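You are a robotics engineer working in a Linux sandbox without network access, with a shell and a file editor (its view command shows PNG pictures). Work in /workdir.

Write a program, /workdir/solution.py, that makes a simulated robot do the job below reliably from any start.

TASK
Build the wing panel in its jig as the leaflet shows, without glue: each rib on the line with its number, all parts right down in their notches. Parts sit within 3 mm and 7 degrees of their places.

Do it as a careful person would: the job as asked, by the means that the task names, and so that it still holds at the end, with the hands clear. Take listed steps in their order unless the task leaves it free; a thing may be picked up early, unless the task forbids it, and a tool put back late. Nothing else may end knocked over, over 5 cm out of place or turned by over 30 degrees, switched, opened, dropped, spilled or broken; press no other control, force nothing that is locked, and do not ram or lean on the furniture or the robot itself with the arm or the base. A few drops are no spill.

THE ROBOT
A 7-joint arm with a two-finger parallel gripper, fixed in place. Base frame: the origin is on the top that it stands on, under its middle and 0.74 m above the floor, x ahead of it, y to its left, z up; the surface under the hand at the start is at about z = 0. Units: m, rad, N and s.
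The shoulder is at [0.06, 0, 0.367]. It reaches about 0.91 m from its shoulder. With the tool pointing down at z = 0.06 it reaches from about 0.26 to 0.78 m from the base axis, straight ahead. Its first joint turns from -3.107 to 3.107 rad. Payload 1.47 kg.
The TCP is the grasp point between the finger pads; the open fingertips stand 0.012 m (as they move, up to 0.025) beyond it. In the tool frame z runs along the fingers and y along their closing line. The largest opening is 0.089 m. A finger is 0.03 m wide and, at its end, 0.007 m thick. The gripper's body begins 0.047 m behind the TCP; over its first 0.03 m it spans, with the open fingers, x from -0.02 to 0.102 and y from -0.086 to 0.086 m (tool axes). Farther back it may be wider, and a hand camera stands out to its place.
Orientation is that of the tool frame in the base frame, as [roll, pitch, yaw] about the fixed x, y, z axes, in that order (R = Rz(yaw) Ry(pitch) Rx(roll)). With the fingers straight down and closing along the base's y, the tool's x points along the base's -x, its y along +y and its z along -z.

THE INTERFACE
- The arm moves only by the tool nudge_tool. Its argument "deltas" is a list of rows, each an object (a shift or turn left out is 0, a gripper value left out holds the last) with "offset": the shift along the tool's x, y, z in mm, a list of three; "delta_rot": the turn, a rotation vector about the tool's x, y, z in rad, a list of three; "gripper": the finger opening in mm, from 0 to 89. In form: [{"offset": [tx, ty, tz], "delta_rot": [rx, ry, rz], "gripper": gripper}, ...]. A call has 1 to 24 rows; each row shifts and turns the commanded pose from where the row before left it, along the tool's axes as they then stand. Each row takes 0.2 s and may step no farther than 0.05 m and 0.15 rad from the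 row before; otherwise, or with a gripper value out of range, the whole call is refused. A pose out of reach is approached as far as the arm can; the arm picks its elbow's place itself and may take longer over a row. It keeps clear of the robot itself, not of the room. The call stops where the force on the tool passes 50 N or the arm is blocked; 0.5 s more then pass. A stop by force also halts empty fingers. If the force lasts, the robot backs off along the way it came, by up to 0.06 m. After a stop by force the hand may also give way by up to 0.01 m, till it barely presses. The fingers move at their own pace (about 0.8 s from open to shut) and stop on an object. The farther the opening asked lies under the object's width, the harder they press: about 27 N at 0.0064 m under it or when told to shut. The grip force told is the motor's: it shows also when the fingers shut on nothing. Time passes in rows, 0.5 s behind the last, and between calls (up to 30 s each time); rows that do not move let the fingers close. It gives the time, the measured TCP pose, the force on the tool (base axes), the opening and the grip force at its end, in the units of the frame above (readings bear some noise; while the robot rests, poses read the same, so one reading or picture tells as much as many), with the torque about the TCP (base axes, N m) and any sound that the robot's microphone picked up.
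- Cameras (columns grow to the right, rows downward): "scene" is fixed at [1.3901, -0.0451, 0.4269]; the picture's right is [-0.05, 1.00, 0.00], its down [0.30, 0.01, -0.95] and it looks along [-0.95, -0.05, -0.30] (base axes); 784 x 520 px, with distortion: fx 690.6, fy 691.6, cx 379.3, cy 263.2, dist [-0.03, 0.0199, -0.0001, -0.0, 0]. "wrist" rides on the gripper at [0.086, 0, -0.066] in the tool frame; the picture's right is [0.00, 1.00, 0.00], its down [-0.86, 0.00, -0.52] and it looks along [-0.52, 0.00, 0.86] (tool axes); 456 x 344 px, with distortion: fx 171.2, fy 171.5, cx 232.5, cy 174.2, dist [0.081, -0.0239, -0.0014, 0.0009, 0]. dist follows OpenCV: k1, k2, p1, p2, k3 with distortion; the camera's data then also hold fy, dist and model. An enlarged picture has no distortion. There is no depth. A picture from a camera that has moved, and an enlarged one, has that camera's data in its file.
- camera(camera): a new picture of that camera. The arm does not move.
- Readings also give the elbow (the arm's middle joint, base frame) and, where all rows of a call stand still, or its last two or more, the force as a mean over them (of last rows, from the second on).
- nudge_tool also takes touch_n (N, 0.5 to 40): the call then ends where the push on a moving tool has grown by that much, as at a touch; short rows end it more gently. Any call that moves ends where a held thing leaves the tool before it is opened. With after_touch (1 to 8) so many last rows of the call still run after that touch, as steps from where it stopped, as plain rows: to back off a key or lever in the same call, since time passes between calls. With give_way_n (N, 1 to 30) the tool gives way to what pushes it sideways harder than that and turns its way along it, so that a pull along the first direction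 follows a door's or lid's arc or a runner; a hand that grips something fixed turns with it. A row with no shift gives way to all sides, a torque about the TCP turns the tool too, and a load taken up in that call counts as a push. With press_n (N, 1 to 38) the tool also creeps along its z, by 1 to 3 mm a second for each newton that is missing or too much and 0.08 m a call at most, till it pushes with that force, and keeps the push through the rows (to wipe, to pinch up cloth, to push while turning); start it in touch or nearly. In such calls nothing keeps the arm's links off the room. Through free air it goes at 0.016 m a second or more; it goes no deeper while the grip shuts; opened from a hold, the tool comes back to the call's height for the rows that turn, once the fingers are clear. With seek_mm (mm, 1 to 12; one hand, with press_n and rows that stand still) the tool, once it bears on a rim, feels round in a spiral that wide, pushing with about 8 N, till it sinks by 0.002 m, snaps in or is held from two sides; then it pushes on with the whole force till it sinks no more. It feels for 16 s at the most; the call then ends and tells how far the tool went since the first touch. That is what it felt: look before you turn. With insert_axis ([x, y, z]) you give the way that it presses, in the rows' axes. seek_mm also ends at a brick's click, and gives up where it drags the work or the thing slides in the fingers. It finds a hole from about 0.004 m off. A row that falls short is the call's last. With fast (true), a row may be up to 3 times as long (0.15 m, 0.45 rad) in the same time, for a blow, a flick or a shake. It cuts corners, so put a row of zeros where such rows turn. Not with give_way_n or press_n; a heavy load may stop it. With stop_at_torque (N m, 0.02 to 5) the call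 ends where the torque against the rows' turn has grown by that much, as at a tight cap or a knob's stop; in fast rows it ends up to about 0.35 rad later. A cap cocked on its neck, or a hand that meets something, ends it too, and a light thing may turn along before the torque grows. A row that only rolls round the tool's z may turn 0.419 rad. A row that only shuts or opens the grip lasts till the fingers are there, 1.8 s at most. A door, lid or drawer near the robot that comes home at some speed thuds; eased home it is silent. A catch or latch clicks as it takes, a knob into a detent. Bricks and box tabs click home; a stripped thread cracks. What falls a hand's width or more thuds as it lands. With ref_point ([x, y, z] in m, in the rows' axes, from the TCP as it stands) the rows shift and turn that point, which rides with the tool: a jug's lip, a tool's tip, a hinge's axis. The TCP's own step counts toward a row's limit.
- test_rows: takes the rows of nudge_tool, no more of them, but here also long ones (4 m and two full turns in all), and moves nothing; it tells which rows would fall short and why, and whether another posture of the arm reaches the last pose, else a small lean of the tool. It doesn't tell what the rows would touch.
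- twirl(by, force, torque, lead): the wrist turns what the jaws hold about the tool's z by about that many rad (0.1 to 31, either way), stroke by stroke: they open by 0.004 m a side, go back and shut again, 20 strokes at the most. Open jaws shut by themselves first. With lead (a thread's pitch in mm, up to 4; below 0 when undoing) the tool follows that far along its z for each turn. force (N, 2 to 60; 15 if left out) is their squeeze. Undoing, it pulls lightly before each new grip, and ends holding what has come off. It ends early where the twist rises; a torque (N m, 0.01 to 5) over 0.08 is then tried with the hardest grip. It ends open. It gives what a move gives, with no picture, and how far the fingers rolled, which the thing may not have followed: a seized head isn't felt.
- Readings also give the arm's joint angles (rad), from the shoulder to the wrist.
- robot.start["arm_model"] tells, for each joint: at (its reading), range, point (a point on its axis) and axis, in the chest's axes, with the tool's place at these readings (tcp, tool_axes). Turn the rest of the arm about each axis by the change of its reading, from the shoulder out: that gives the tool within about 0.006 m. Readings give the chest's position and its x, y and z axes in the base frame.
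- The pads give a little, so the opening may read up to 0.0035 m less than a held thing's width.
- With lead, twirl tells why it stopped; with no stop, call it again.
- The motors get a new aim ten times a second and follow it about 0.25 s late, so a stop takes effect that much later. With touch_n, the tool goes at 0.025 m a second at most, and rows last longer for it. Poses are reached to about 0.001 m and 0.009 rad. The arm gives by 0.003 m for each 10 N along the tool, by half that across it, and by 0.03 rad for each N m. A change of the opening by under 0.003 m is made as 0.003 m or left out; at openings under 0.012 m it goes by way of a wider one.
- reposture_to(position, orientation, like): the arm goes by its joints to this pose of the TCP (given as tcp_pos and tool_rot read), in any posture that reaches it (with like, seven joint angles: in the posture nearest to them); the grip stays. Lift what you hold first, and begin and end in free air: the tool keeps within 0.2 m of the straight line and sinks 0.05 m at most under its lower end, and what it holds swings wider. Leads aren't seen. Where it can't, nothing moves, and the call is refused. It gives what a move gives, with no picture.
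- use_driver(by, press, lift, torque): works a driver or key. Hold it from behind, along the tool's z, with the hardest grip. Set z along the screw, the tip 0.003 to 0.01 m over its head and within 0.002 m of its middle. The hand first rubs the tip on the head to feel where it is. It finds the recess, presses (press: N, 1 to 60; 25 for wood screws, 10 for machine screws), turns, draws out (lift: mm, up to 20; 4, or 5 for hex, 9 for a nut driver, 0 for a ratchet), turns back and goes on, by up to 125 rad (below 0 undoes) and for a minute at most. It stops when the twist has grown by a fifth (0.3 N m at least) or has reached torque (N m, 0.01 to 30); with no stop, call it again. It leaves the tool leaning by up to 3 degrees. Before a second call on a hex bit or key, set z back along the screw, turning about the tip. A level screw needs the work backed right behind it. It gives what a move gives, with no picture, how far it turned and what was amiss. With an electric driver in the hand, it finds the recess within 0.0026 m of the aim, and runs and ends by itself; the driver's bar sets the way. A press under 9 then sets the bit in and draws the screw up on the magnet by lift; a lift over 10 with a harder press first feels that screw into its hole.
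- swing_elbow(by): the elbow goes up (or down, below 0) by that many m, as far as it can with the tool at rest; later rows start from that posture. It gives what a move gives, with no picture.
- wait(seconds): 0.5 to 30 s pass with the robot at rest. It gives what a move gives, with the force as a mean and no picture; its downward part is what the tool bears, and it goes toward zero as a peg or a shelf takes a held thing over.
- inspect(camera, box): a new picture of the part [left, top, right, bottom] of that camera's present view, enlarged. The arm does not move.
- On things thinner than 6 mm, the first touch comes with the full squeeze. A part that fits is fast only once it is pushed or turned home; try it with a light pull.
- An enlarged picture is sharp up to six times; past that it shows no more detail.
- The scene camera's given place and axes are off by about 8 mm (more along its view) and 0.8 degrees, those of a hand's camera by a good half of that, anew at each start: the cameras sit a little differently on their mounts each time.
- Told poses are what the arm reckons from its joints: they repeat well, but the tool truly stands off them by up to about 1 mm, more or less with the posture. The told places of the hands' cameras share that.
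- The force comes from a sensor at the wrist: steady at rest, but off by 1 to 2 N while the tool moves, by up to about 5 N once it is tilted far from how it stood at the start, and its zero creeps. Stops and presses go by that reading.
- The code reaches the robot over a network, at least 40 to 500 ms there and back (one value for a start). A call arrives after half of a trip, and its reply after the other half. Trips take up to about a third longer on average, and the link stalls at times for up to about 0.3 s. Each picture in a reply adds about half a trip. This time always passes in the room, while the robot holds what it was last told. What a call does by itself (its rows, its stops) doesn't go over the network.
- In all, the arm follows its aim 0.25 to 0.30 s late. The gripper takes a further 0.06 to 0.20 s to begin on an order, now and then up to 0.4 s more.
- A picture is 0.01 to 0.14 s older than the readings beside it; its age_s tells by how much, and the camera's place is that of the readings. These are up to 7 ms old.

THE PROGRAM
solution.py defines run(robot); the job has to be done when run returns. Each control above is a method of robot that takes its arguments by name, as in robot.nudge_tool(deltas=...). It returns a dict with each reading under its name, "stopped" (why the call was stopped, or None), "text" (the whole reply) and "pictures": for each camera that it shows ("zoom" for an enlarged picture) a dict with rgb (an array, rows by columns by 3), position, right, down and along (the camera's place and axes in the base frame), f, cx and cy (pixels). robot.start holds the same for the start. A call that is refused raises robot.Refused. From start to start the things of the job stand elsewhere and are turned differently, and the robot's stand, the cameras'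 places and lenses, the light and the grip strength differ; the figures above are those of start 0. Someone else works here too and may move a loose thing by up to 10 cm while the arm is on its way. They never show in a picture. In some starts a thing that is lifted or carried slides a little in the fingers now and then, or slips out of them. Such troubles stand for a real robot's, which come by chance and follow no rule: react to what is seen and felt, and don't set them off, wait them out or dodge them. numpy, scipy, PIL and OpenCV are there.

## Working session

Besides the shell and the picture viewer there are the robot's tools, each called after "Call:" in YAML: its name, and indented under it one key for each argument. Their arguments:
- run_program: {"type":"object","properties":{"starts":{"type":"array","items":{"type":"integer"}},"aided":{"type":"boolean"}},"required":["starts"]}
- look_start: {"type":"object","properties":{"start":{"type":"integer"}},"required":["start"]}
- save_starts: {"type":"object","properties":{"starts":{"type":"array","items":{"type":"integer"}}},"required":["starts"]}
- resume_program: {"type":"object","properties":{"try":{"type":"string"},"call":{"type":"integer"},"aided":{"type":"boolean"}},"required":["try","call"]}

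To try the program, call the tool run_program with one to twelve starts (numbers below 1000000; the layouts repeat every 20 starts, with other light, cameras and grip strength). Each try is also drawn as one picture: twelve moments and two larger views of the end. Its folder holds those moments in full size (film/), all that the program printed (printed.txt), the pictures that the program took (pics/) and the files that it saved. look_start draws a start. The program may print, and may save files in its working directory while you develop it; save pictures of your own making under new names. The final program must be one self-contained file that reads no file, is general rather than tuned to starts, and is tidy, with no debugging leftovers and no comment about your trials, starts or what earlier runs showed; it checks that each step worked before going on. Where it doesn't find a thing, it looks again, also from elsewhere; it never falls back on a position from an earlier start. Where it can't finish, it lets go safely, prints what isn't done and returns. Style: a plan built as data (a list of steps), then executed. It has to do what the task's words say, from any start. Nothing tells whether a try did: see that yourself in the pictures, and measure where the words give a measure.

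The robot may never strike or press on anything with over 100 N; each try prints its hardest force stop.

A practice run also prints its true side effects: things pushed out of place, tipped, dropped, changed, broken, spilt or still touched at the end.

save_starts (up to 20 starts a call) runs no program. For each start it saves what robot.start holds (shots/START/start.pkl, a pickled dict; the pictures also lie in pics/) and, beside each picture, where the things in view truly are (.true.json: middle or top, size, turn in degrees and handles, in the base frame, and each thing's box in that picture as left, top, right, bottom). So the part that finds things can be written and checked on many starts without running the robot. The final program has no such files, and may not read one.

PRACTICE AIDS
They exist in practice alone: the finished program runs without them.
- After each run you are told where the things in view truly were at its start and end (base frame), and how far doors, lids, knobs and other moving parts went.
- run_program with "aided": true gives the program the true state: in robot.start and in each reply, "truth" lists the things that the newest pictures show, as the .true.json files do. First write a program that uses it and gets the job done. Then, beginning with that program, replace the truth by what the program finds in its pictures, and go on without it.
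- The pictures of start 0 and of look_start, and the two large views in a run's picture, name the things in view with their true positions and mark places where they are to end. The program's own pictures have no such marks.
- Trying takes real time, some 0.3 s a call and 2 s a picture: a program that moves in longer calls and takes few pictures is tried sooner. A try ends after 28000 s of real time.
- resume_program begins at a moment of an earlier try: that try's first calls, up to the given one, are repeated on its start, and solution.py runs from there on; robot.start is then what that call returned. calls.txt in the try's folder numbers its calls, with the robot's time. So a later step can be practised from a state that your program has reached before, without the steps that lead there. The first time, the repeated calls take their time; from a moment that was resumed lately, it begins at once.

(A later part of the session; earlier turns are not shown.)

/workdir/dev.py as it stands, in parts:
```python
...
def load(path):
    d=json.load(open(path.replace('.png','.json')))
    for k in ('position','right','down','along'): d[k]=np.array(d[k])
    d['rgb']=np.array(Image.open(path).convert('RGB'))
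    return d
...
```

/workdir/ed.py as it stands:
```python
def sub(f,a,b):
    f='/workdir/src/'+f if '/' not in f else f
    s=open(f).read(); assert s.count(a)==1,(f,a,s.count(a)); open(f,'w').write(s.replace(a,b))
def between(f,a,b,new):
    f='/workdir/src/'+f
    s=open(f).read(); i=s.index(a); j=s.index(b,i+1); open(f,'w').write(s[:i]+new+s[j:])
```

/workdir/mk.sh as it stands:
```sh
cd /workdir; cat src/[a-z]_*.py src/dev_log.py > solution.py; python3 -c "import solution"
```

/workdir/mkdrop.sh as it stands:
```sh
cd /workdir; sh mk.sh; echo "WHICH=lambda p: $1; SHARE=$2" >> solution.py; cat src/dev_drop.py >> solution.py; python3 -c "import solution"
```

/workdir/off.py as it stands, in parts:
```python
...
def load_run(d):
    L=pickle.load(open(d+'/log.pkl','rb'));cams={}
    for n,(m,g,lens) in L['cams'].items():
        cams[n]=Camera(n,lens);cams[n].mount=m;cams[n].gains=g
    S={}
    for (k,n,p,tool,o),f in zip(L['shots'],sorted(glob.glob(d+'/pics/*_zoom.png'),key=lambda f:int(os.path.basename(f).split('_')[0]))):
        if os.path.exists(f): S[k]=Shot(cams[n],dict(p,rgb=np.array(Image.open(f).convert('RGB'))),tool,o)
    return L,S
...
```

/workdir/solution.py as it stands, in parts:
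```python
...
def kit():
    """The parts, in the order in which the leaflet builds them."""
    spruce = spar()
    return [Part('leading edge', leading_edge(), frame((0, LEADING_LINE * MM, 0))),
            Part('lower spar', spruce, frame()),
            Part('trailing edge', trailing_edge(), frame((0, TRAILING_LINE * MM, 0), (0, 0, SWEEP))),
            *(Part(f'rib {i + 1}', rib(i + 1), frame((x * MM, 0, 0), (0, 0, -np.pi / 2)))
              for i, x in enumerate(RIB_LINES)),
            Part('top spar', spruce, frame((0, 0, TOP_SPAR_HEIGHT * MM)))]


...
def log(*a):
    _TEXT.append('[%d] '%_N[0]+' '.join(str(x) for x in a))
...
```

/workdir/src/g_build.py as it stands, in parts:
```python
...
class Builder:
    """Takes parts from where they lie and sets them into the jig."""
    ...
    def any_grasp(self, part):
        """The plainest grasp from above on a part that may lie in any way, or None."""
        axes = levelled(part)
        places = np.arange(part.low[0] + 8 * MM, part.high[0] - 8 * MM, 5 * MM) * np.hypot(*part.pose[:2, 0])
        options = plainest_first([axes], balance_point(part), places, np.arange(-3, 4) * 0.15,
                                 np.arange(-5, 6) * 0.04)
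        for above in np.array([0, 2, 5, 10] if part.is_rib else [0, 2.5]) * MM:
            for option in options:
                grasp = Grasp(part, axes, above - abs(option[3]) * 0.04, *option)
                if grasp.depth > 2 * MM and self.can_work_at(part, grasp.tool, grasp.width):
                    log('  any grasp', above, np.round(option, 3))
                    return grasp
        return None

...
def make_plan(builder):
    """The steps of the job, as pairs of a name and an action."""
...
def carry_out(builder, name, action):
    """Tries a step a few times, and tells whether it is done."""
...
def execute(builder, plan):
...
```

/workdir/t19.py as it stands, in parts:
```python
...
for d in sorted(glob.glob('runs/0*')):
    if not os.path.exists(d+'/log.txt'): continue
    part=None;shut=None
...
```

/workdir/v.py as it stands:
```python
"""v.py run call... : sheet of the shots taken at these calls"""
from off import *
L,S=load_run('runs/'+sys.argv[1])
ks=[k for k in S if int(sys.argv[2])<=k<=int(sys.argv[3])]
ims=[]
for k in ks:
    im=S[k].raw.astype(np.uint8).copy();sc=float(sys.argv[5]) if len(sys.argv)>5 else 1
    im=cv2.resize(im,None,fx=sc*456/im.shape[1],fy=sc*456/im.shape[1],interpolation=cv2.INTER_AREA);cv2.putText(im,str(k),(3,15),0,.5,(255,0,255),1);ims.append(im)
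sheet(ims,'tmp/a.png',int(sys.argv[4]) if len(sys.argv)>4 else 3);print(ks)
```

```bash
cd /workdir && python3 - <<'EOF'
from ed import *
between('g_build.py',"def make_plan(builder):","def carry_out(",'''def make_plan(builder):
    """The steps of the job, as pairs of a name and an action."""
    plan = [('find the jig', builder.bench.find_jig), ('measure the jig', builder.bench.measure_jig)]
    stages = {'strips': builder.parts[:3], 'ribs': builder.parts[3:-1], 'panel': builder.parts[-1:]}
    for stage, parts in stages.items():
        plan += [(f'seat the {part.name}', functools.partial(builder.install, part)) for part in parts]
        plan.append((f'look the {stage} over', builder.look_over))
    return plan


''')
EOF
cat > mkstrips.sh <<'EOF'
cd /workdir; sh mkdrop.sh "not p.is_rib" 1.0; cat >> solution.py <<'EOT'
def _run(robot): b=Builder(robot);plan=make_plan(b);execute(b,plan[:6])
EOT
EOF
sh mkstrips.sh
cat > sm.py <<'EOF'
"""sm.py RUNPREFIX: short story of each try"""
import glob,sys,re
for d in sorted(glob.glob(f'runs/{sys.argv[1]}_start*'),key=lambda d:int(d.split('start')[1])):
    out=[]
    for l in open(d+'/log.txt'):
        n,_,t=l.strip().partition(' ');t=t.strip()
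        if t.startswith('DROPPED'): out.append('\n   '+n+' '+cur+' DROP z'+t.split()[-1].strip(']'));show=1
        elif t in ('leading edge','lower spar','trailing edge','top spar') or re.fullmatch(r'rib \d',t): cur=t;show=globals().get('show',0)
        elif t.startswith('TROUBLE') and 'purpose' not in t: out.append(('' if show else '\n   '+cur+' ')+n+'!'+t[8:68]);show=1
        elif t.startswith('misfit') and float(t.split()[1])<3 and show: out.append('OK');show=0
        elif t.startswith('roll') and show: out.append('r'+re.sub(r'\s+',' ',t[5:]).replace('.',''))
        elif t.startswith(('push','any grasp','JAM','tipped')): out.append(t.split()[0])
        elif t.startswith('over') and (float(t.split()[-1])>2.5 or float(t.split()[-3])<.6): out.append('\n   '+n+t)
    print(d,' '.join(out),'\n   =>',open(d+'/printed.txt').read().strip().split('\n')[-1][:90])
EOF
```

```text
(no output)
```

Call:
run_program:
  starts: [5,6,8,10,1,2,7,11]

```text
start 5: the program ran to its end; ended at 179 s after 111 calls; force stops 0; side effects: none; picture: runs/031_start5/film.png
truly, at the start (base frame, m): leading edge middle [0.576, 0.027, 0.019], turned 133.0 degrees; trailing edge middle [0.497, -0.047, 0.018], turned 133.0 degrees; spruce spar middle [0.55, 0.002, 0.016], turned 133.0 degrees; spruce spar middle [0.524, -0.022, 0.016], turned 133.0 degrees; wing rib middle [0.641, -0.348, 0.019], turned 135.0 degrees; wing rib middle [0.303, 0.118, 0.019], turned 111.0 degrees; wing rib middle [0.669, -0.368, 0.019], turned 135.0 degrees; wing rib middle [0.599, -0.294, 0.019], turned 135.0 degrees; wing rib middle [0.288, 0.185, 0.019], turned 111.0 degrees; wing rib middle [0.628, -0.314, 0.019], turned 135.0 degrees; wing rib middle [0.329, 0.092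, 0.019], turned 111.0 degrees; wing rib middle [0.308, 0.157, 0.019], turned 111.0 degrees; leaflet middle [0.225, -0.371, 0.133], turned 136.0 degrees; stick rest middle [0.537, -0.01, 0.006], turned 133.0 degrees; rib holder middle [0.642, -0.323, 0.007], turned 135.0 degrees
truly, at the end (base frame, m): leading edge middle [0.532, -0.032, 0.027], turned 134.0 degrees; trailing edge middle [0.497, -0.047, 0.018], turned 133.0 degrees; spruce spar middle [0.55, 0.002, 0.016], turned 133.0 degrees; spruce spar middle [0.524, -0.022, 0.016], turned 133.0 degrees; wing rib middle [0.641, -0.348, 0.019], turned 135.0 degrees; wing rib middle [0.303, 0.118, 0.019], turned 111.0 degrees; wing rib middle [0.669, -0.368, 0.019], turned 135.0 degrees; wing rib middle [0.599, -0.294, 0.019], turned 135.0 degrees; wing rib middle [0.288, 0.185, 0.019], turned 111.0 degrees; wing rib middle [0.628, -0.314, 0.019], turned 135.0 degrees; wing rib middle [0.329, 0.092, 0.019], turned 111.0 degrees; wing rib middle [0.308, 0.157, 0.019], turned 111.0 degrees; stick rest middle [0.537, -0.01, 0.006], turned 133.0 degrees; rib holder middle [0.312, 0.14, 0.007], turned 111.0 degrees; rib holder middle [0.642, -0.323, 0.007], turned 135.0 degrees
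Trying to seat the leading edge: dropped on purpose.
Trying to seat the leading edge: the leading edge is no longer where it was.
Trying to seat the leading edge: the arm did not get where it was sent.
Trying to seat the leading edge: the arm did not get where it was sent.
Trying to seat the leading edge: the arm did not get where it was sent.
Not done: seat the leading edge; seat the lower spar; seat the trailing edge; look the strips over.

start 6: the program ran to its end; ended at 897 s after 422 calls; force stops 0; side effects: none; picture: runs/031_start6/film.png
truly, at the start (base frame, m): leading edge middle [0.554, -0.035, 0.019], turned 133.0 degrees; trailing edge middle [0.475, -0.108, 0.018], turned 133.0 degrees; spruce spar middle [0.528, -0.059, 0.016], turned 133.0 degrees; spruce spar middle [0.502, -0.084, 0.016], turned 133.0 degrees; wing rib middle [0.602, -0.386, 0.019], turned 135.0 degrees; wing rib middle [0.226, 0.002, 0.019], turned 133.0 degrees; wing rib middle [0.631, -0.406, 0.019], turned 135.0 degrees; wing rib middle [0.561, -0.331, 0.019], turned 135.0 degrees; wing rib middle [0.187, 0.058, 0.019], turned 133.0 degrees; wing rib middle [0.589, -0.351, 0.019], turned 135.0 degrees; wing rib middle [0.26, -0.013, 0.019], turned 133.0 degrees; wing rib middle [0.216, 0.039, 0.019], turned 133.0 degrees; stick rest middle [0.515, -0.072, 0.006], turned 133.0 degrees; rib holder middle [0.226, 0.025, 0.007], turned 133.0 degrees
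truly, at the end (base frame, m): leading edge middle [0.44, -0.147, 0.019], turned 135.0 degrees; trailing edge middle [0.343, -0.244, 0.018], turned 127.0 degrees; spruce spar middle [0.533, -0.062, 0.016], turned 134.0 degrees; spruce spar middle [0.41, -0.177, 0.016], turned 135.0 degrees; wing rib middle [0.614, -0.407, 0.019], turned 116.0 degrees; wing rib middle [0.226, 0.002, 0.019], turned 133.0 degrees; wing rib middle [0.634, -0.435, 0.019], turned 116.0 degrees; wing rib middle [0.605, -0.336, 0.019], turned 115.0 degrees; wing rib middle [0.187, 0.058, 0.019], turned 133.0 degrees; wing rib middle [0.612, -0.37, 0.019], turned 116.0 degrees; wing rib middle [0.26, -0.013, 0.019], turned 133.0 degrees; wing rib middle [0.216, 0.039, 0.019], turned 133.0 degrees; leaflet middle [0.23, -0.407, 0.133], turned 134.0 degrees; stick rest middle [0.52, -0.075, 0.006], turned 134.0 degrees; rib holder middle [0.226, 0.025, 0.007], turned 133.0 degrees; rib holder middle [0.623, -0.384, 0.007], turned 116.0 degrees
Trying to seat the leading edge: the leading edge does not come to sit right.
Trying to seat the lower spar: dropped on purpose.
Trying to seat the trailing edge: dropped on purpose.
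The wing panel is built.

start 8: the program ran to its end; ended at 582 s after 349 calls; force stops 0; side effects: none; picture: runs/031_start8/film.png
truly, at the start (base frame, m): leading edge middle [0.631, -0.041, 0.019], turned 135.0 degrees; trailing edge middle [0.555, -0.117, 0.018], turned 135.0 degrees; spruce spar middle [0.606, -0.066, 0.016], turned 135.0 degrees; spruce spar middle [0.58, -0.092, 0.016], turned 135.0 degrees; wing rib middle [0.678, -0.388, 0.019], turned 136.0 degrees; wing rib middle [0.244, -0.025, 0.019], turned 131.0 degrees; wing rib middle [0.707, -0.408, 0.019], turned 136.0 degrees; wing rib middle [0.635, -0.334, 0.019], turned 136.0 degrees; wing rib middle [0.206, 0.032, 0.019], turned 131.0 degrees; wing rib middle [0.664, -0.354, 0.019], turned 136.0 degrees; wing rib middle [0.277, -0.042, 0.019], turned 131.0 degrees; wing rib middle [0.235, 0.012, 0.019], turned 131.0 degrees; stick rest middle [0.593, -0.079, 0.006], turned 135.0 degrees; rib holder middle [0.244, -0.003, 0.007], turned 131.0 degrees; leaflet middle [0.302, -0.36, 0.133], turned 134.0 degrees
truly, at the end (base frame, m): leading edge middle [0.511, -0.147, 0.019], turned 135.0 degrees; trailing edge middle [0.414, -0.244, 0.018], turned 127.0 degrees; spruce spar middle [0.606, -0.066, 0.016], turned 135.0 degrees; spruce spar middle [0.481, -0.177, 0.016], turned 135.0 degrees; wing rib middle [0.678, -0.388, 0.019], turned 136.0 degrees; wing rib middle [0.244, -0.025, 0.019], turned 131.0 degrees; wing rib middle [0.707, -0.408, 0.019], turned 136.0 degrees; wing rib middle [0.635, -0.334, 0.019], turned 136.0 degrees; wing rib middle [0.206, 0.032, 0.019], turned 131.0 degrees; wing rib middle [0.664, -0.354, 0.019], turned 136.0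 degrees; wing rib middle [0.277, -0.042, 0.019], turned 131.0 degrees; wing rib middle [0.235, 0.012, 0.019], turned 131.0 degrees; leaflet middle [0.302, -0.36, 0.133], turned 134.0 degrees; stick rest middle [0.593, -0.079, 0.006], turned 135.0 degrees; rib holder middle [0.244, -0.003, 0.007], turned 131.0 degrees; rib holder middle [0.679, -0.363, 0.007], turned 136.0 degrees
Trying to seat the leading edge: dropped on purpose.
Trying to seat the lower spar: dropped on purpose.
Trying to seat the trailing edge: dropped on purpose.
The wing panel is built.

start 10: the program ran to its end; ended at 658 s after 392 calls; force stops 0; side effects: none; picture: runs/031_start10/film.png
truly, at the start (base frame, m): leading edge middle [0.625, -0.037, 0.019], turned 137.0 degrees; trailing edge middle [0.55, -0.116, 0.018], turned 137.0 degrees; spruce spar middle [0.6, -0.063, 0.016], turned 137.0 degrees; spruce spar middle [0.575, -0.09, 0.016], turned 137.0 degrees; wing rib middle [0.682, -0.389, 0.019], turned 135.0 degrees; wing rib middle [0.28, 0.042, 0.019], turned 132.0 degrees; wing rib middle [0.71, -0.409, 0.019], turned 135.0 degrees; wing rib middle [0.64, -0.334, 0.019], turned 135.0 degrees; wing rib middle [0.241, 0.099, 0.019], turned 132.0 degrees; wing rib middle [0.668, -0.354, 0.019], turned 135.0 degrees; wing rib middle [0.313, 0.027, 0.019], turned 132.0 degrees; wing rib middle [0.27, 0.079, 0.019], turned 132.0 degrees; stick rest middle [0.588, -0.077, 0.006], turned 137.0 degrees; leaflet middle [0.285, -0.38, 0.133], turned 128.0 degrees; rib holder middle [0.28, 0.065, 0.007], turned 132.0 degrees
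truly, at the end (base frame, m): leading edge middle [0.511, -0.146, 0.019], turned 135.0 degrees; trailing edge middle [0.414, -0.244, 0.018], turned 127.0 degrees; spruce spar middle [0.6, -0.063, 0.016], turned 137.0 degrees; spruce spar middle [0.481, -0.177, 0.016], turned 135.0 degrees; wing rib middle [0.682, -0.389, 0.019], turned 135.0 degrees; wing rib middle [0.28, 0.042, 0.019], turned 132.0 degrees; wing rib middle [0.71, -0.409, 0.019], turned 135.0 degrees; wing rib middle [0.64, -0.334, 0.019], turned 135.0 degrees; wing rib middle [0.241, 0.099, 0.019], turned 132.0 degrees; wing rib middle [0.668, -0.354, 0.019], turned 135.0 degrees; wing rib middle [0.313, 0.027, 0.019], turned 132.0 degrees; wing rib middle [0.27, 0.079, 0.019], turned 132.0 degrees; leaflet middle [0.285, -0.38, 0.133], turned 128.0 degrees; stick rest middle [0.588, -0.077, 0.006], turned 137.0 degrees; rib holder middle [0.683, -0.364, 0.007], turned 135.0 degrees; rib holder middle [0.28, 0.065, 0.007], turned 132.0 degrees
Trying to seat the leading edge: dropped on purpose.
Trying to seat the lower spar: dropped on purpose.
Trying to seat the trailing edge: dropped on purpose.
The wing panel is built.

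start 1: the program ran to its end; ended at 703 s after 326 calls; force stops 0; side effects: none; picture: runs/031_start1/film.png
truly, at the start (base frame, m): leading edge middle [0.586, 0.026, 0.019], turned 135.0 degrees; trailing edge middle [0.51, -0.051, 0.018], turned 135.0 degrees; spruce spar middle [0.56, 0.001, 0.016], turned 135.0 degrees; spruce spar middle [0.535, -0.025, 0.016], turned 135.0 degrees; wing rib middle [0.659, -0.343, 0.019], turned 134.0 degrees; wing rib middle [0.212, 0.026, 0.019], turned 105.0 degrees; wing rib middle [0.686, -0.363, 0.019], turned 134.0 degrees; wing rib middle [0.618, -0.288, 0.019], turned 134.0 degrees; wing rib middle [0.202, 0.094, 0.019], turned 105.0 degrees; wing rib middle [0.646, -0.308, 0.019], turned 134.0 degrees; wing rib middle [0.235, -0.003, 0.019], turned 105.0 degrees; wing rib middle [0.22, 0.063, 0.019], turned 105.0 degrees; stick rest middle [0.548, -0.012, 0.006], turned 135.0 degrees; rib holder middle [0.222, 0.046, 0.007], turned 105.0 degrees
truly, at the end (base frame, m): leading edge middle [0.476, -0.111, 0.019], turned 135.0 degrees; trailing edge middle [0.378, -0.208, 0.018], turned 127.0 degrees; spruce spar middle [0.56, 0.001, 0.016], turned 135.0 degrees; spruce spar middle [0.445, -0.141, 0.016], turned 135.0 degrees; wing rib middle [0.659, -0.343, 0.019], turned 134.0 degrees; wing rib middle [0.212, 0.026, 0.019], turned 105.0 degrees; wing rib middle [0.686, -0.363, 0.019], turned 134.0 degrees; wing rib middle [0.618, -0.288, 0.019], turned 134.0 degrees; wing rib middle [0.202, 0.094, 0.019], turned 105.0 degrees; wing rib middle [0.646, -0.308, 0.019], turned 134.0 degrees; wing rib middle [0.235, -0.003, 0.019], turned 105.0 degrees; wing rib middle [0.22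, 0.063, 0.019], turned 105.0 degrees; leaflet middle [0.225, -0.338, 0.133], turned 133.0 degrees; stick rest middle [0.548, -0.012, 0.006], turned 135.0 degrees; rib holder middle [0.222, 0.046, 0.007], turned 105.0 degrees; rib holder middle [0.66, -0.318, 0.007], turned 134.0 degrees
Trying to seat the leading edge: dropped on purpose.
Trying to seat the lower spar: dropped on purpose.
Trying to seat the trailing edge: dropped on purpose.
The wing panel is built.

start 2: the program ran to its end; ended at 726 s after 365 calls; force stops 0; side effects: none; picture: runs/031_start2/film.png
truly, at the start (base frame, m): leading edge middle [0.536, -0.01, 0.019], turned 136.0 degrees; trailing edge middle [0.46, -0.087, 0.018], turned 136.0 degrees; spruce spar middle [0.511, -0.036, 0.016], turned 136.0 degrees; spruce spar middle [0.486, -0.061, 0.016], turned 136.0 degrees; wing rib middle [0.628, -0.37, 0.019], turned 137.0 degrees; wing rib middle [0.222, 0.007, 0.019], turned 128.0 degrees; wing rib middle [0.657, -0.389, 0.019], turned 137.0 degrees; wing rib middle [0.584, -0.318, 0.019], turned 137.0 degrees; wing rib middle [0.187, 0.066, 0.019], turned 128.0 degrees; wing rib middle [0.613, -0.337, 0.019], turned 137.0 degrees; wing rib middle [0.255, -0.01, 0.019], turned 128.0 degrees; wing rib middle [0.215, 0.045, 0.019], turned 128.0 degrees; leaflet middle [0.19, -0.407, 0.133], turned 137.0 degrees; masking tape middle [-0.078, -0.233, 0.013], turned -45.0 degrees
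truly, at the end (base frame, m): leading edge middle [0.44, -0.147, 0.019], turned 135.0 degrees; trailing edge middle [0.343, -0.243, 0.018], turned 127.0 degrees; spruce spar middle [0.517, -0.028, 0.016], turned 130.0 degrees; spruce spar middle [0.41, -0.177, 0.016], turned 135.0 degrees; wing rib middle [0.63, -0.374, 0.019], turned 135.0 degrees; wing rib middle [0.222, 0.007, 0.019], turned 128.0 degrees; wing rib middle [0.658, -0.393, 0.019], turned 135.0 degrees; wing rib middle [0.588, -0.319, 0.019], turned 135.0 degrees; wing rib middle [0.187, 0.066, 0.019], turned 128.0 degrees; wing rib middle [0.616, -0.339, 0.019], turned 135.0 degrees; wing rib middle [0.255, -0.01, 0.019], turned 128.0 degrees; wing rib middle [0.215, 0.045, 0.019], turned 128.0 degrees; leaflet middle [0.19, -0.407, 0.133], turned 137.0 degrees; stick rest middle [0.498, -0.048, 0.006], turned 136.0 degrees; rib holder middle [0.224, 0.03, 0.007], turned 128.0 degrees; rib holder middle [0.631, -0.349, 0.007], turned 135.0 degrees
Trying to seat the leading edge: dropped on purpose.
Trying to seat the lower spar: dropped on purpose.
Trying to seat the trailing edge: dropped on purpose.
The wing panel is built.

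start 7: the program ran to its end; ended at 860 s after 417 calls; force stops 0; side effects: none; picture: runs/031_start7/film.png
truly, at the start (base frame, m): leading edge middle [0.645, -0.037, 0.019], turned 136.0 degrees; trailing edge middle [0.569, -0.114, 0.018], turned 136.0 degrees; spruce spar middle [0.62, -0.063, 0.016], turned 136.0 degrees; spruce spar middle [0.594, -0.089, 0.016], turned 136.0 degrees; wing rib middle [0.682, -0.389, 0.019], turned 135.0 degrees; wing rib middle [0.257, 0.036, 0.019], turned 106.0 degrees; wing rib middle [0.71, -0.409, 0.019], turned 135.0 degrees; wing rib middle [0.64, -0.334, 0.019], turned 135.0 degrees; wing rib middle [0.247, 0.104, 0.019], turned 106.0 degrees; wing rib middle [0.668, -0.354, 0.019], turned 135.0 degrees; wing rib middle [0.281, 0.008, 0.019], turned 106.0 degrees; wing rib middle [0.265, 0.074, 0.019], turned 106.0 degrees; rib holder middle [0.267, 0.057, 0.007], turned 106.0 degrees; stick rest middle [0.607, -0.076, 0.006], turned 136.0 degrees
truly, at the end (base frame, m): leading edge middle [0.511, -0.147, 0.019], turned 135.0 degrees; trailing edge middle [0.414, -0.244, 0.018], turned 127.0 degrees; spruce spar middle [0.62, -0.063, 0.016], turned 136.0 degrees; spruce spar middle [0.481, -0.177, 0.016], turned 135.0 degrees; wing rib middle [0.689, -0.384, 0.019], turned 135.0 degrees; wing rib middle [0.257, 0.036, 0.019], turned 106.0 degrees; wing rib middle [0.717, -0.404, 0.019], turned 136.0 degrees; wing rib middle [0.64, -0.337, 0.019], turned 135.0 degrees; wing rib middle [0.247, 0.104, 0.019], turned 106.0 degrees; wing rib middle [0.675, -0.35, 0.019], turned 135.0 degrees; wing rib middle [0.281, 0.008, 0.019], turned 106.0 degrees; wing rib middle [0.265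, 0.074, 0.019], turned 106.0 degrees; leaflet middle [0.282, -0.371, 0.133], turned 139.0 degrees; stick rest middle [0.607, -0.076, 0.006], turned 136.0 degrees; rib holder middle [0.69, -0.359, 0.007], turned 136.0 degrees; rib holder middle [0.267, 0.057, 0.007], turned 106.0 degrees
Trying to seat the leading edge: dropped on purpose.
Trying to seat the leading edge: stopped in row 3: the held thing left the tool; the commanded pose is now the measured one.
Trying to seat the lower spar: dropped on purpose.
Trying to seat the lower spar: the fingers did not close on the lower spar.
Trying to seat the trailing edge: dropped on purpose.
The wing panel is built.

start 11: the program ran to its end; ended at 527 s after 312 calls; force stops 0; side effects: none; picture: runs/031_start11/film.png
truly, at the start (base frame, m): leading edge middle [0.636, -0.032, 0.019], turned 132.0 degrees; trailing edge middle [0.556, -0.104, 0.018], turned 132.0 degrees; spruce spar middle [0.609, -0.056, 0.016], turned 132.0 degrees; spruce spar middle [0.583, -0.08, 0.016], turned 132.0 degrees; wing rib middle [0.682, -0.389, 0.019], turned 135.0 degrees; wing rib middle [0.28, 0.004, 0.019], turned 127.0 degrees; wing rib middle [0.71, -0.409, 0.019], turned 135.0 degrees; wing rib middle [0.64, -0.334, 0.019], turned 135.0 degrees; wing rib middle [0.246, 0.064, 0.019], turned 127.0 degrees; wing rib middle [0.668, -0.354, 0.019], turned 135.0 degrees; wing rib middle [0.312, -0.014, 0.019], turned 127.0 degrees; wing rib middle [0.273, 0.042, 0.019], turned 127.0 degrees; stick rest middle [0.596, -0.068, 0.006], turned 132.0 degrees; rib holder middle [0.282, 0.027, 0.007], turned 127.0 degrees
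truly, at the end (base frame, m): leading edge middle [0.511, -0.147, 0.019], turned 135.0 degrees; trailing edge middle [0.414, -0.243, 0.018], turned 127.0 degrees; spruce spar middle [0.609, -0.056, 0.016], turned 132.0 degrees; spruce spar middle [0.481, -0.177, 0.016], turned 135.0 degrees; wing rib middle [0.682, -0.389, 0.019], turned 135.0 degrees; wing rib middle [0.28, 0.004, 0.019], turned 127.0 degrees; wing rib middle [0.71, -0.409, 0.019], turned 135.0 degrees; wing rib middle [0.64, -0.334, 0.019], turned 135.0 degrees; wing rib middle [0.246, 0.064, 0.019], turned 127.0 degrees; wing rib middle [0.668, -0.354, 0.019], turned 135.0 degrees; wing rib middle [0.312, -0.014, 0.019], turned 127.0 degrees; wing rib middle [0.273, 0.042, 0.019], turned 127.0 degrees; leaflet middle [0.249, -0.394, 0.133], turned 131.0 degrees; stick rest middle [0.596, -0.068, 0.006], turned 132.0 degrees; rib holder middle [0.683, -0.364, 0.007], turned 135.0 degrees; rib holder middle [0.282, 0.027, 0.007], turned 127.0 degrees
Trying to seat the leading edge: dropped on purpose.
Trying to seat the lower spar: dropped on purpose.
Trying to seat the trailing edge: dropped on purpose.
The wing panel is built.
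```

```bash
cd /workdir && python3 sm.py 031
```

```text
runs/031_start1 
   [88] leading edge DROP z0.072 r-87 [ 11 -123 7] push r-89 [ -24 -124 7] any r0 [-0 67 7] OK 
   [175] lower spar DROP z0.071 r1 [ 16 -134 4] any r0 [-1 71 4] OK 
   [244] trailing edge DROP z0.072 r2 [ 16 -79 -6] push r2 [ 51 -78 -6] any r1 [-0 69 6] OK 
   => The wing panel is built.
runs/031_start2 
   [75] leading edge DROP z0.071 r0 [ 19 -151 7] push r0 [ -16 -152 7] any r0 [ 1 71 7] OK 
   [151] lower spar DROP z0.072 r0 [ 15 -71 -8] push r1 [-20 -73 -8] push r0 [-55 -75 -8] any r0 [-0 70 4] OK 
   [239] trailing edge DROP z r0 [ 15 -21 11] push r111 [ 54 -20 10] any r156 [ 0 75 8] r1 [-4 49 6] OK 
   => The wing panel is built.
runs/031_start5 
   [86] leading edge DROP z0.072 r0 [ 15 -138 15] any [97]!the leading edge is no longer where it was [101]!the arm did not get where it was sent [105]!the arm did not get where it was sent [109]!the arm did not get where it was sent 
   => Not done: seat the leading edge; seat the lower spar; seat the trailing edge; look the str
runs/031_start6 r0 [ -1 -202 7] 
   [74] leading edge DROP z0.061 r-89 [ -0 -32 9] r-87 [-3 49 6] r-89 [-1 52 6] r-88 [-2 49 7] r-88 [-3 43 7] [224]!the leading edge does not come to sit right r0 [-4 41 7] OK 
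   [271] lower spar DROP z0.072 r1 [ 0 -68 -8] push r1 [-36 -67 -8] push r0 [-73 -69 -8] push r1 [-108 -80 -8] any r0 [-0 70 4] OK 
   [376] trailing edge DROP z0.071 r1 [-2 49 6] OK 
   => The wing panel is built.
runs/031_start7 
   [78] leading edge DROP z0.073 r-90 [-12 -21 12] [97]!stopped in row 3: the held thing left the tool; the commande r-90 [-12 -22 10] r-88 [-2 62 7] r0 [-4 41 7] OK 
   [198] lower spar DROP z0.073 r1 [ -9 -73 -8] push r0 [-43 -73 -8] push r0 [-78 -74 -8] any [240]!the fingers did not close on the lower spar r0 [-78 -74 -8] any r1 [ 0 71 4] OK 
   [306] trailing edge DROP z0.071 r-89 [-11 -18 7] push r-89 [-47 -18 7] any r-90 [-2 75 6] r0 [-3 37 6] OK 
   => The wing panel is built.
runs/031_start8 
   [75] leading edge DROP z0.071 r-90 [ -5 -109 7] push r-90 [ 30 -109 7] any r0 [-1 68 7] OK 
   [168] lower spar DROP z0.071 r0 [ -10 -130 4] OK 
   [213] trailing edge DROP z0.071 r183 [ 2 -120 9] r91 [-5 46 7] r91 [-4 46 7] r0 [-2 44 6] OK 
   => The wing panel is built.
runs/031_start10 
   [70] leading edge DROP z0.071 r0 [ -0 -110 7] push r0 [ 38 -109 7] any r0 [ 0 72 8] OK 
   [147] lower spar DROP z0.072 r1 [ -0 -21 4] push r1 [-35 -21 4] any r0 [-1 70 4] OK 
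   [226] trailing edge DROP z0.071 r189 [-2 39 5] r187 [ 0 52 6] r90 [-3 44 7] r90 [-1 52 7] r0 [-3 43 6] OK 
   => The wing panel is built.
runs/031_start11 
   [70] leading edge DROP z0.073 r-89 [ -4 -118 7] push r-89 [ -39 -117 7] any r0 [-2 69 7] OK 
   [157] lower spar DROP z r1 [ -1 -15 4] push r1 [-36 -15 4] any r0 [-0 71 4] OK 
   [237] trailing edge DROP z r-90 [ 2 33 7] r1 [-3 46 6] OK 
   => The wing panel is built.
```

```bash
cd /workdir && tail -n 22 runs/031_start5/log.txt | cut -c1-200; python3 - <<'EOF'
from off import *
np.set_printoptions(suppress=True,linewidth=200)
L,S=load_run('runs/031_start5')
E=np.array(L['elb'])
for r in E[E[:,0]>84]: print(int(r[0]),np.round(r[1:4],3),np.round(r[7:14],2),r[-5:-2],r[-2])
EOF
sed -n '/^\[271\]/,/^\[376\]/p' runs/031_start6/log.txt | grep -v ease | cut -c1-150; python3 v.py 031_start6 272 330 4 0.8
```

```text
[78]   misfit 176.1
[78]   roll -1 [  25. -211.    7.]
[78]   grasp [0.    3.142 0.    0.   ]
[80]   hover 0.99 [-0.  -0.1  0.1 -0.  -0.1 -0.6]
[82]   shut 0.0127 [-0.5  0.5 -0.4 -0.4 -2.8  0.5] [-0.1 -0.1 -0.4]
[86] DROPPED at [ 0.534 -0.029  0.072]
[86] TROUBLE dropped on purpose
[87] leading edge
[95]   neighbour lower spar 0.34 0.48 [ 0.3 -1.7  4.3 11.1 31.9 14.8]
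[95]        | leading edge 12371 0.89 0.90 [ 0.   -0.01  1.  ] 135 | leading edge 12046 0.86 0.77 [-0.  0. -1.] -45 | leading edge 11923 0.78 0.68 [-0.   -0.16 -0.99] -45
[95]   identify [ 0.527 -0.034  0.018] leading edge 0.89
[95]   misfit 99.6
[95]   roll 0 [  15. -138.   15.]
[95]   any grasp 0.0 [ 0.012  3.142  0.45  -0.2  ]
[97]   hover 0.5 [ 0.1 -0.2 -0.4 -0.1 -0.1  0.9]
[97] TROUBLE the leading edge is no longer where it was
[98] leading edge
[101] TROUBLE the arm did not get where it was sent
[102] leading edge
[105] TROUBLE the arm did not get where it was sent
[106] leading edge
[109] TROUBLE the arm did not get where it was sent
85 [ 0.515 -0.054  0.072] [-0.27  0.47  0.13  2.28 -0.14  0.4   0.77] [-0.1 -0.2 -0.5] 0.022
86 [ 0.515 -0.054  0.072] [-0.27  0.47  0.13  2.28 -0.14  0.4   0.77] [ 0.1 -0.2 -0.4] 0.0
87 [ 0.514 -0.054  0.161] [-0.3   0.23  0.18  2.29 -0.06  0.62  0.71] [ 0.3 -0.6 -0.7] 0.0
88 [ 0.523 -0.045  0.318] [-0.26 -0.    0.16  2.07  0.    1.08 -0.89] [ 0.  -0.3 -0.5] 0.0
90 [ 0.538 -0.026  0.161] [-0.27  0.3   0.22  2.2  -0.11  0.66 -0.77] [ 0.2 -0.2 -0.5] 0.0
93 [ 0.465 -0.096  0.16 ] [-0.41  0.13  0.18  2.44 -0.04  0.58 -0.99] [ 0.1 -0.3 -0.6] 0.0
96 [ 0.512 -0.022  0.074] [-0.06  0.56  0.29  2.49  0.93 -0.52  0.04] [ 0.1  0.1 -0.3] 0.0267
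98 [ 0.512 -0.023  0.162] [ 0.08  0.3   0.2   2.35  1.83 -0.36 -0.83] [ 0.1 -0.3 -0.1] 0.0267
99 [ 0.541 -0.021  0.161] [-0.78  1.56  1.66  1.61  1.59 -1.66 -3.07] [ 0.  -0.3 -0.4] 0.0267
100 [ 0.54  -0.021  0.161] [-0.78  1.56  1.66  1.62  1.59 -1.66 -3.06] [-0.1 -0.4 -0.5] 0.0267
101 [ 0.54 -0.02  0.16] [-0.78  1.55  1.66  1.62  1.59 -1.66 -3.06] [-0.1 -0.3 -0.6] 0.0267
102 [ 0.54  -0.02   0.161] [-0.78  1.55  1.66  1.64  1.59 -1.65 -3.06] [-0.2 -0.1 -0.4] 0.0267
103 [ 0.538 -0.02   0.2  ] [-0.78  1.45  1.67  1.62  1.69 -1.66 -3.06] [ 0.  -0.3 -0.6] 0.0267
104 [ 0.541 -0.017  0.2  ] [-0.76  1.45  1.66  1.6   1.69 -1.66 -3.07] [ 0.1 -0.4 -0.5] 0.0267
105 [ 0.544 -0.014  0.2  ] [-0.75  1.44  1.66  1.58  1.68 -1.66 -3.06] [ 0.  -0.4 -0.5] 0.0267
106 [ 0.544 -0.014  0.2  ] [-0.75  1.44  1.66  1.59  1.68 -1.66 -3.06] [-0.1 -0.4 -0.6] 0.0267
107 [ 0.545 -0.013  0.2  ] [-0.75  1.44  1.66  1.59  1.68 -1.65 -3.05] [-0.2 -0.7 -0.8] 0.0267
108 [ 0.547 -0.012  0.2  ] [-0.74  1.44  1.66  1.58  1.68 -1.65 -3.06] [ 0.  -0.4 -0.7] 0.0267
109 [ 0.549 -0.01   0.2  ] [-0.73  1.44  1.66  1.56  1.68 -1.65 -3.06] [-0.1 -0.6 -0.6] 0.0267
110 [ 0.549 -0.01   0.2  ] [-0.73  1.44  1.66  1.56  1.68 -1.65 -3.06] [-0.1 -0.6 -0.7] 0.0267
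111 [ 0.549 -0.01   0.2  ] [-0.73  1.44  1.66  1.56  1.68 -1.65 -3.06] [-0.2 -0.3 -0.6] 0.0267
[271] DROPPED at [ 0.477 -0.111  0.072]
[271] TROUBLE dropped on purpose
[272] lower spar
[280]   neighbour trailing edge 0.85 0.94 [ -0.   -0.4  -0.  -27.6   0.3  -0.1]
[280]        | lower spar 14835 0.99 0.99 [-0.    0.02  1.  ] 133
[280]   identify [ 0.461 -0.127  0.018] lower spar 0.99
[280]   misfit 72.1
[280]   roll 1 [  0. -68.  -8.]
[280]   push [-0.181  0.004  0.026]
[291]   refit lower spar [0.96 0.98 1.   1.  ] [-1.3  0.3 -0.1  0.8 -0.5 -1.2]
[291]   misfit 80.0
[291]   roll 1 [-36. -67.  -8.]
[291]   push [-0.181  0.006  0.026]
[300]   refit lower spar [0.82 0.99 0.91 1.  ] [-1.1 -3.5 -0.2 -8.4 -1.  16.5]
[300]   misfit 101.7
[300]   roll 0 [-73. -69.  -8.]
[300]   push [-0.181  0.004  0.026]
[309]   refit lower spar [0.09 0.16 0.11 0.1 ] [-13.3  -2.9   1.4  -4.1  19.8   0.1]
[317]   neighbour trailing edge 0.07 0.86 [ -6.9  -2.5   0.2 -10.9   3.   18.6]
[317]   neighbour rib 4 0.0 0.06 [  1.6  -7.6   5.4 -22.3   5.4  36.9]
[317]        | lower spar 12602 0.96 0.95 [-0.    0.02  1.  ] 138
[317]   identify [ 0.548 -0.2    0.018] lower spar 0.96
[317]   misfit 141.2
[317]   roll 1 [-108.  -80.   -8.]
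[317]   any grasp 0.0 [-0.078  3.142 -0.3    0.   ]
[319]   hover 0.89 [ 0.5 -0.1 -0.  -0.   0.  -1.4]
[326]   shut 0.008 [ 0.1 -0.5 -0.1  5.5 -5.   2.9] [0.5 0.  0.3]
[341]   refit lower spar [1.   0.98 0.99 1.  ] [ -0.2  -1.   -0.2 -13.8   0.4 -12.1]
[341]   misfit 94.3
[341]   roll 0 [-0. 70.  4.]
[341]   grasp [0.    3.142 0.    0.   ]
[343]   hover 0.98 [-0.   0.2 -0.4 -0.1 -0.  -1.2]
[345]   shut 0.008 [ 0.2 -0.6  0.6  3.5  4.9  2.1] [ 0.5 -0.4  0.2]
[349]   in hand 0.96 0 0 [ 0.4 -0.  -0.2 -0.  -0.  -0. ]
[362]   refit lower spar [0.97 0.96 0.96 1.   0.84] [-0.6 -0.1 -0.1  0.8  0.8 -1.4]
[362]   misfit 0.7
[362] trailing edge
[368]   refit trailing edge [0.94 0.96 0.89 0.94] [-0.2 -0.6 -0.3  8.1 -2.9 11.3]
[368]   misfit 213.6
[368]   roll 0 [ -5. -97.   6.]
[368]   grasp [0.    3.142 0.    0.   ]
[370]   hover 0.98 [ 0.3  0.4  0.1 -0.   0.  -0.7]
[372]   shut 0.0129 [ 0.1 -0.4  0.8  1.3  4.6  0.8] [0.2 0.  0.4]
[376] DROPPED at [ 0.394 -0.197  0.071]
[274, 276, 277, 279, 280, 285, 286, 290, 291, 296, 297, 299, 300, 305, 306, 308, 309, 311, 313, 314, 316, 317, 319]
```

View /workdir/tmp/a.png

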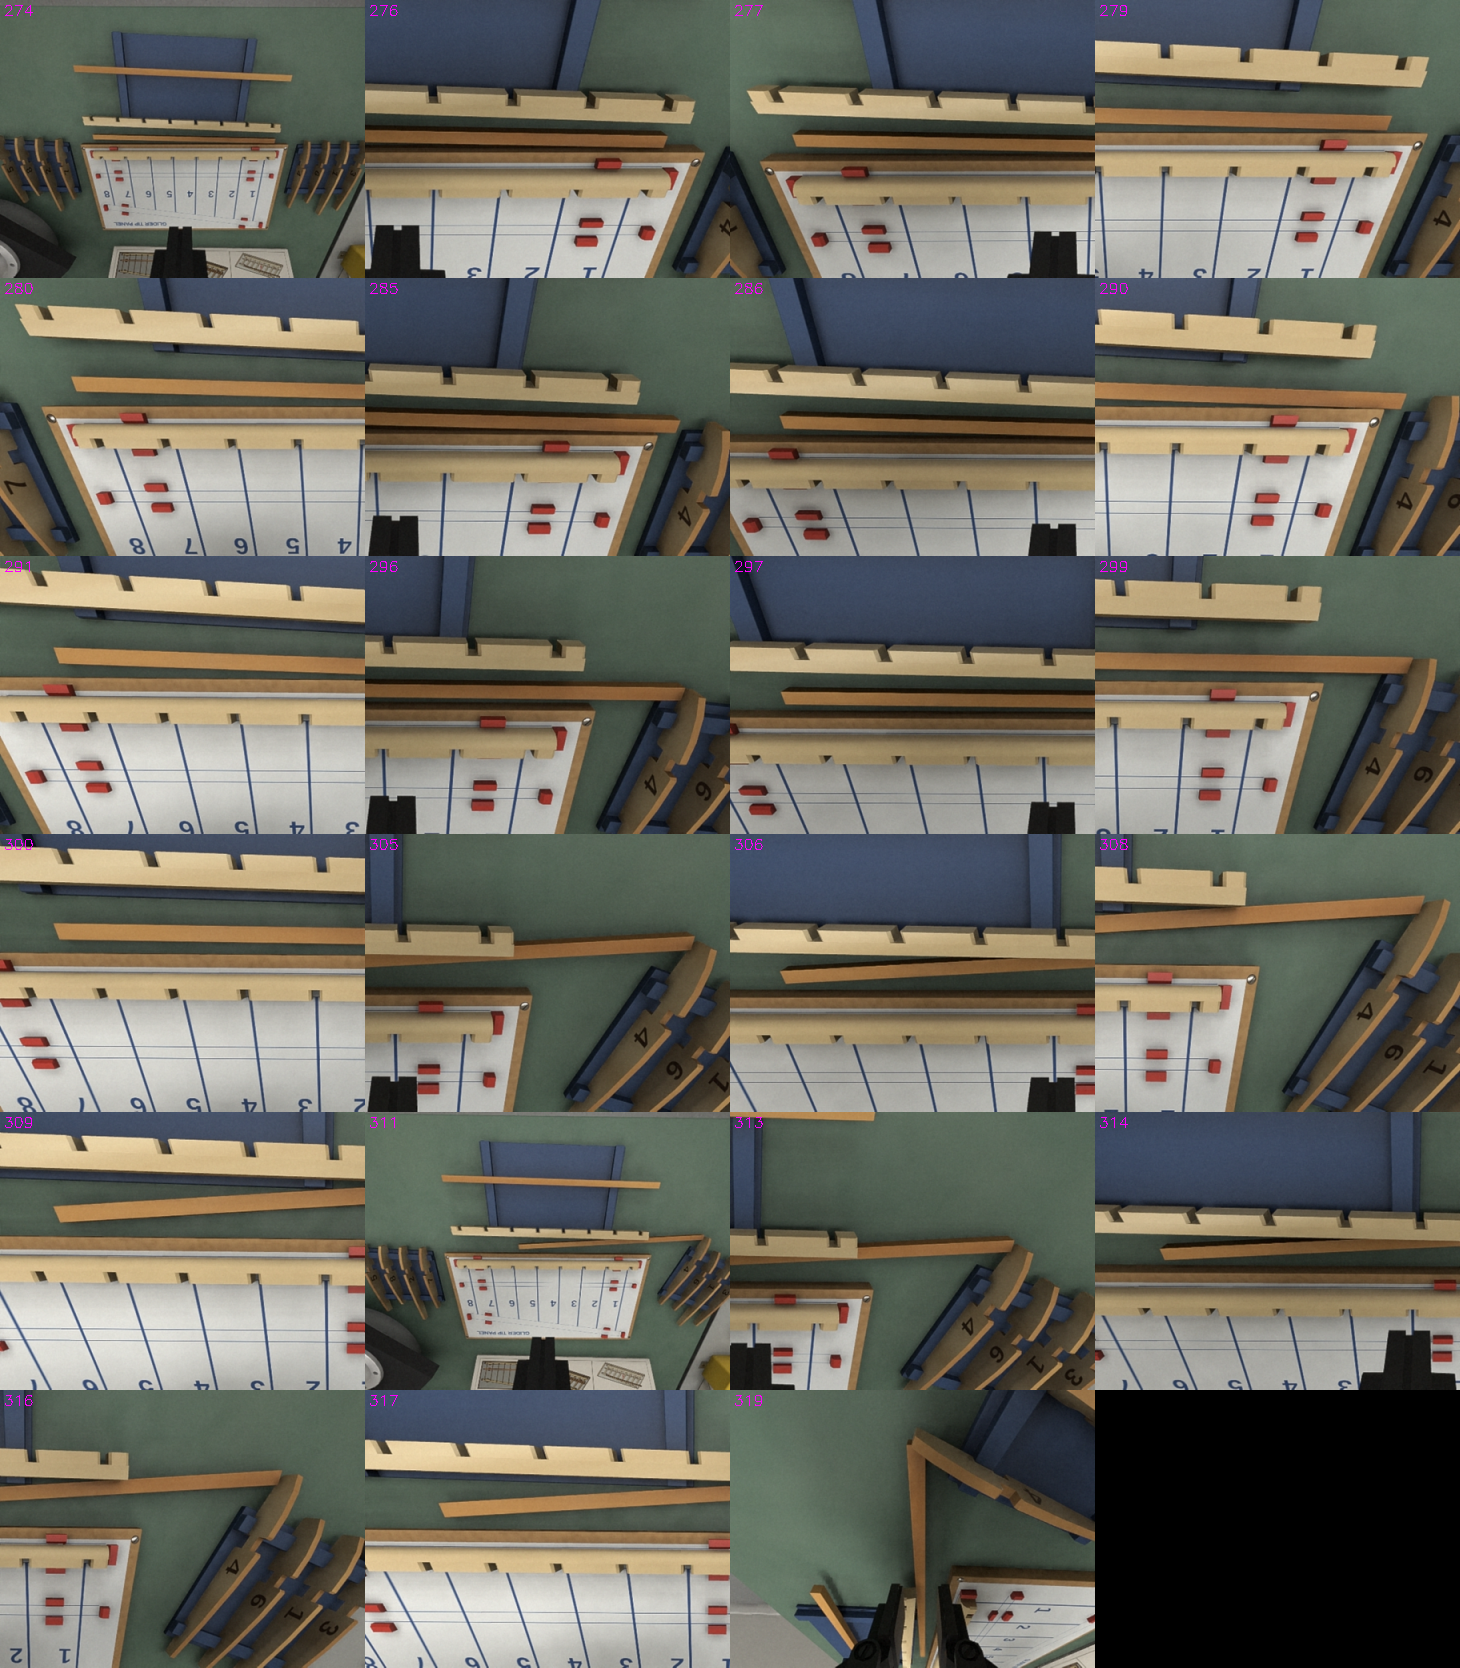

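```bash
cd /workdir && cat > t23.py <<'EOF'
import pickle,glob,numpy as np,sys
np.set_printoptions(suppress=True,linewidth=200,precision=2)
rows=[]
for d in sorted(glob.glob('runs/0*_start*')):
    if int(d[5:8])<int(sys.argv[1]): continue
    try: L=pickle.load(open(d+'/log.pkl','rb'));E=np.array(L['elb'])
    except Exception: continue
    if E.ndim<2 or E.shape[1]<19: continue
    rows.append(E);j=E[:,7:14]
    if np.abs(j[:,4]).max()>1.2: 
        k=np.abs(j[:,4]).argmax();print(d,int(E[k,0]),E[k,1:4],j[k],(np.abs(j[:,4])>1.2).sum())
E=np.vstack(rows);j=E[:,7:14];r=np.hypot(E[:,1]-.06,E[:,2])
print(len(E),'j5',np.percentile(np.abs(j[:,4]),[50,90,99,99.9]),'j6',np.percentile(j[:,5],[0.1,1,10,50]),'j7',np.percentile(np.abs(j[:,6]),[50,90,99,99.9]))
for a in np.arange(.15,.75,.05):
    m=(r>=a)&(r<a+.05)&(E[:,3]<.1)
    if m.any(): print(round(a,2),m.sum(),'j6',np.percentile(j[m,5],[1,50,99]),'j5',np.percentile(np.abs(j[m,4]),[50,99]),'j3',np.percentile(np.abs(j[m,2]),[50,99]))
EOF
python3 t23.py 14
```

```text
runs/014_start9 26 [0.46 0.1  0.03] [-0.09  0.55  0.26  2.38 -1.64  0.31 -0.92] 10
runs/015_start9 14 [0.45 0.1  0.28] [-0.63  0.56  0.23  2.23  1.21  1.81 -1.18] 7
runs/016_start1 54 [0.45 0.1  0.28] [-0.32  0.54 -0.09  2.23  1.29  1.94 -1.22] 3
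runs/031_start1 278 [ 0.31 -0.08  0.04] [-0.46  0.29  0.09  2.75 -2.29  0.23  2.82] 16
runs/031_start5 98 [ 0.51 -0.02  0.16] [ 0.07  0.3   0.2   2.35  1.83 -0.36 -0.83] 14
10160 j5 [0.14 0.5  0.97 1.77] j6 [-1.65  0.11  0.24  0.57] j7 [0.84 1.47 2.7  3.06]
0.15 67 j6 [0.31 0.61 0.71] j5 [0.39 0.97] j3 [0.55 1.02]
0.2 141 j6 [0.11 0.41 0.69] j5 [0.52 1.09] j3 [0.4  0.89]
0.25 179 j6 [-0.09  0.3   0.8 ] j5 [0.59 2.29] j3 [0.26 1.18]
0.3 231 j6 [0.01 0.23 0.8 ] j5 [0.42 1.78] j3 [0.11 0.54]
0.35 1556 j6 [0.12 0.29 0.97] j5 [0.28 0.86] j3 [0.21 0.87]
0.4 1484 j6 [0.22 0.34 1.05] j5 [0.24 0.89] j3 [0.22 0.79]
0.45 907 j6 [0.18 0.42 1.1 ] j5 [0.18 0.72] j3 [0.16 0.73]
0.5 616 j6 [0.12 0.53 1.16] j5 [0.26 0.85] j3 [0.21 0.51]
0.55 337 j6 [0.36 0.63 1.4 ] j5 [0.29 0.89] j3 [0.24 0.48]
0.6 165 j6 [0.54 0.79 1.43] j5 [0.2  0.55] j3 [0.13 0.44]
0.65 105 j6 [0.34 0.88 1.12] j5 [0.12 0.43] j3 [0.13 0.36]
0.7 102 j6 [0.82 1.01 1.09] j5 [0.11 0.27] j3 [0.09 0.36]
```

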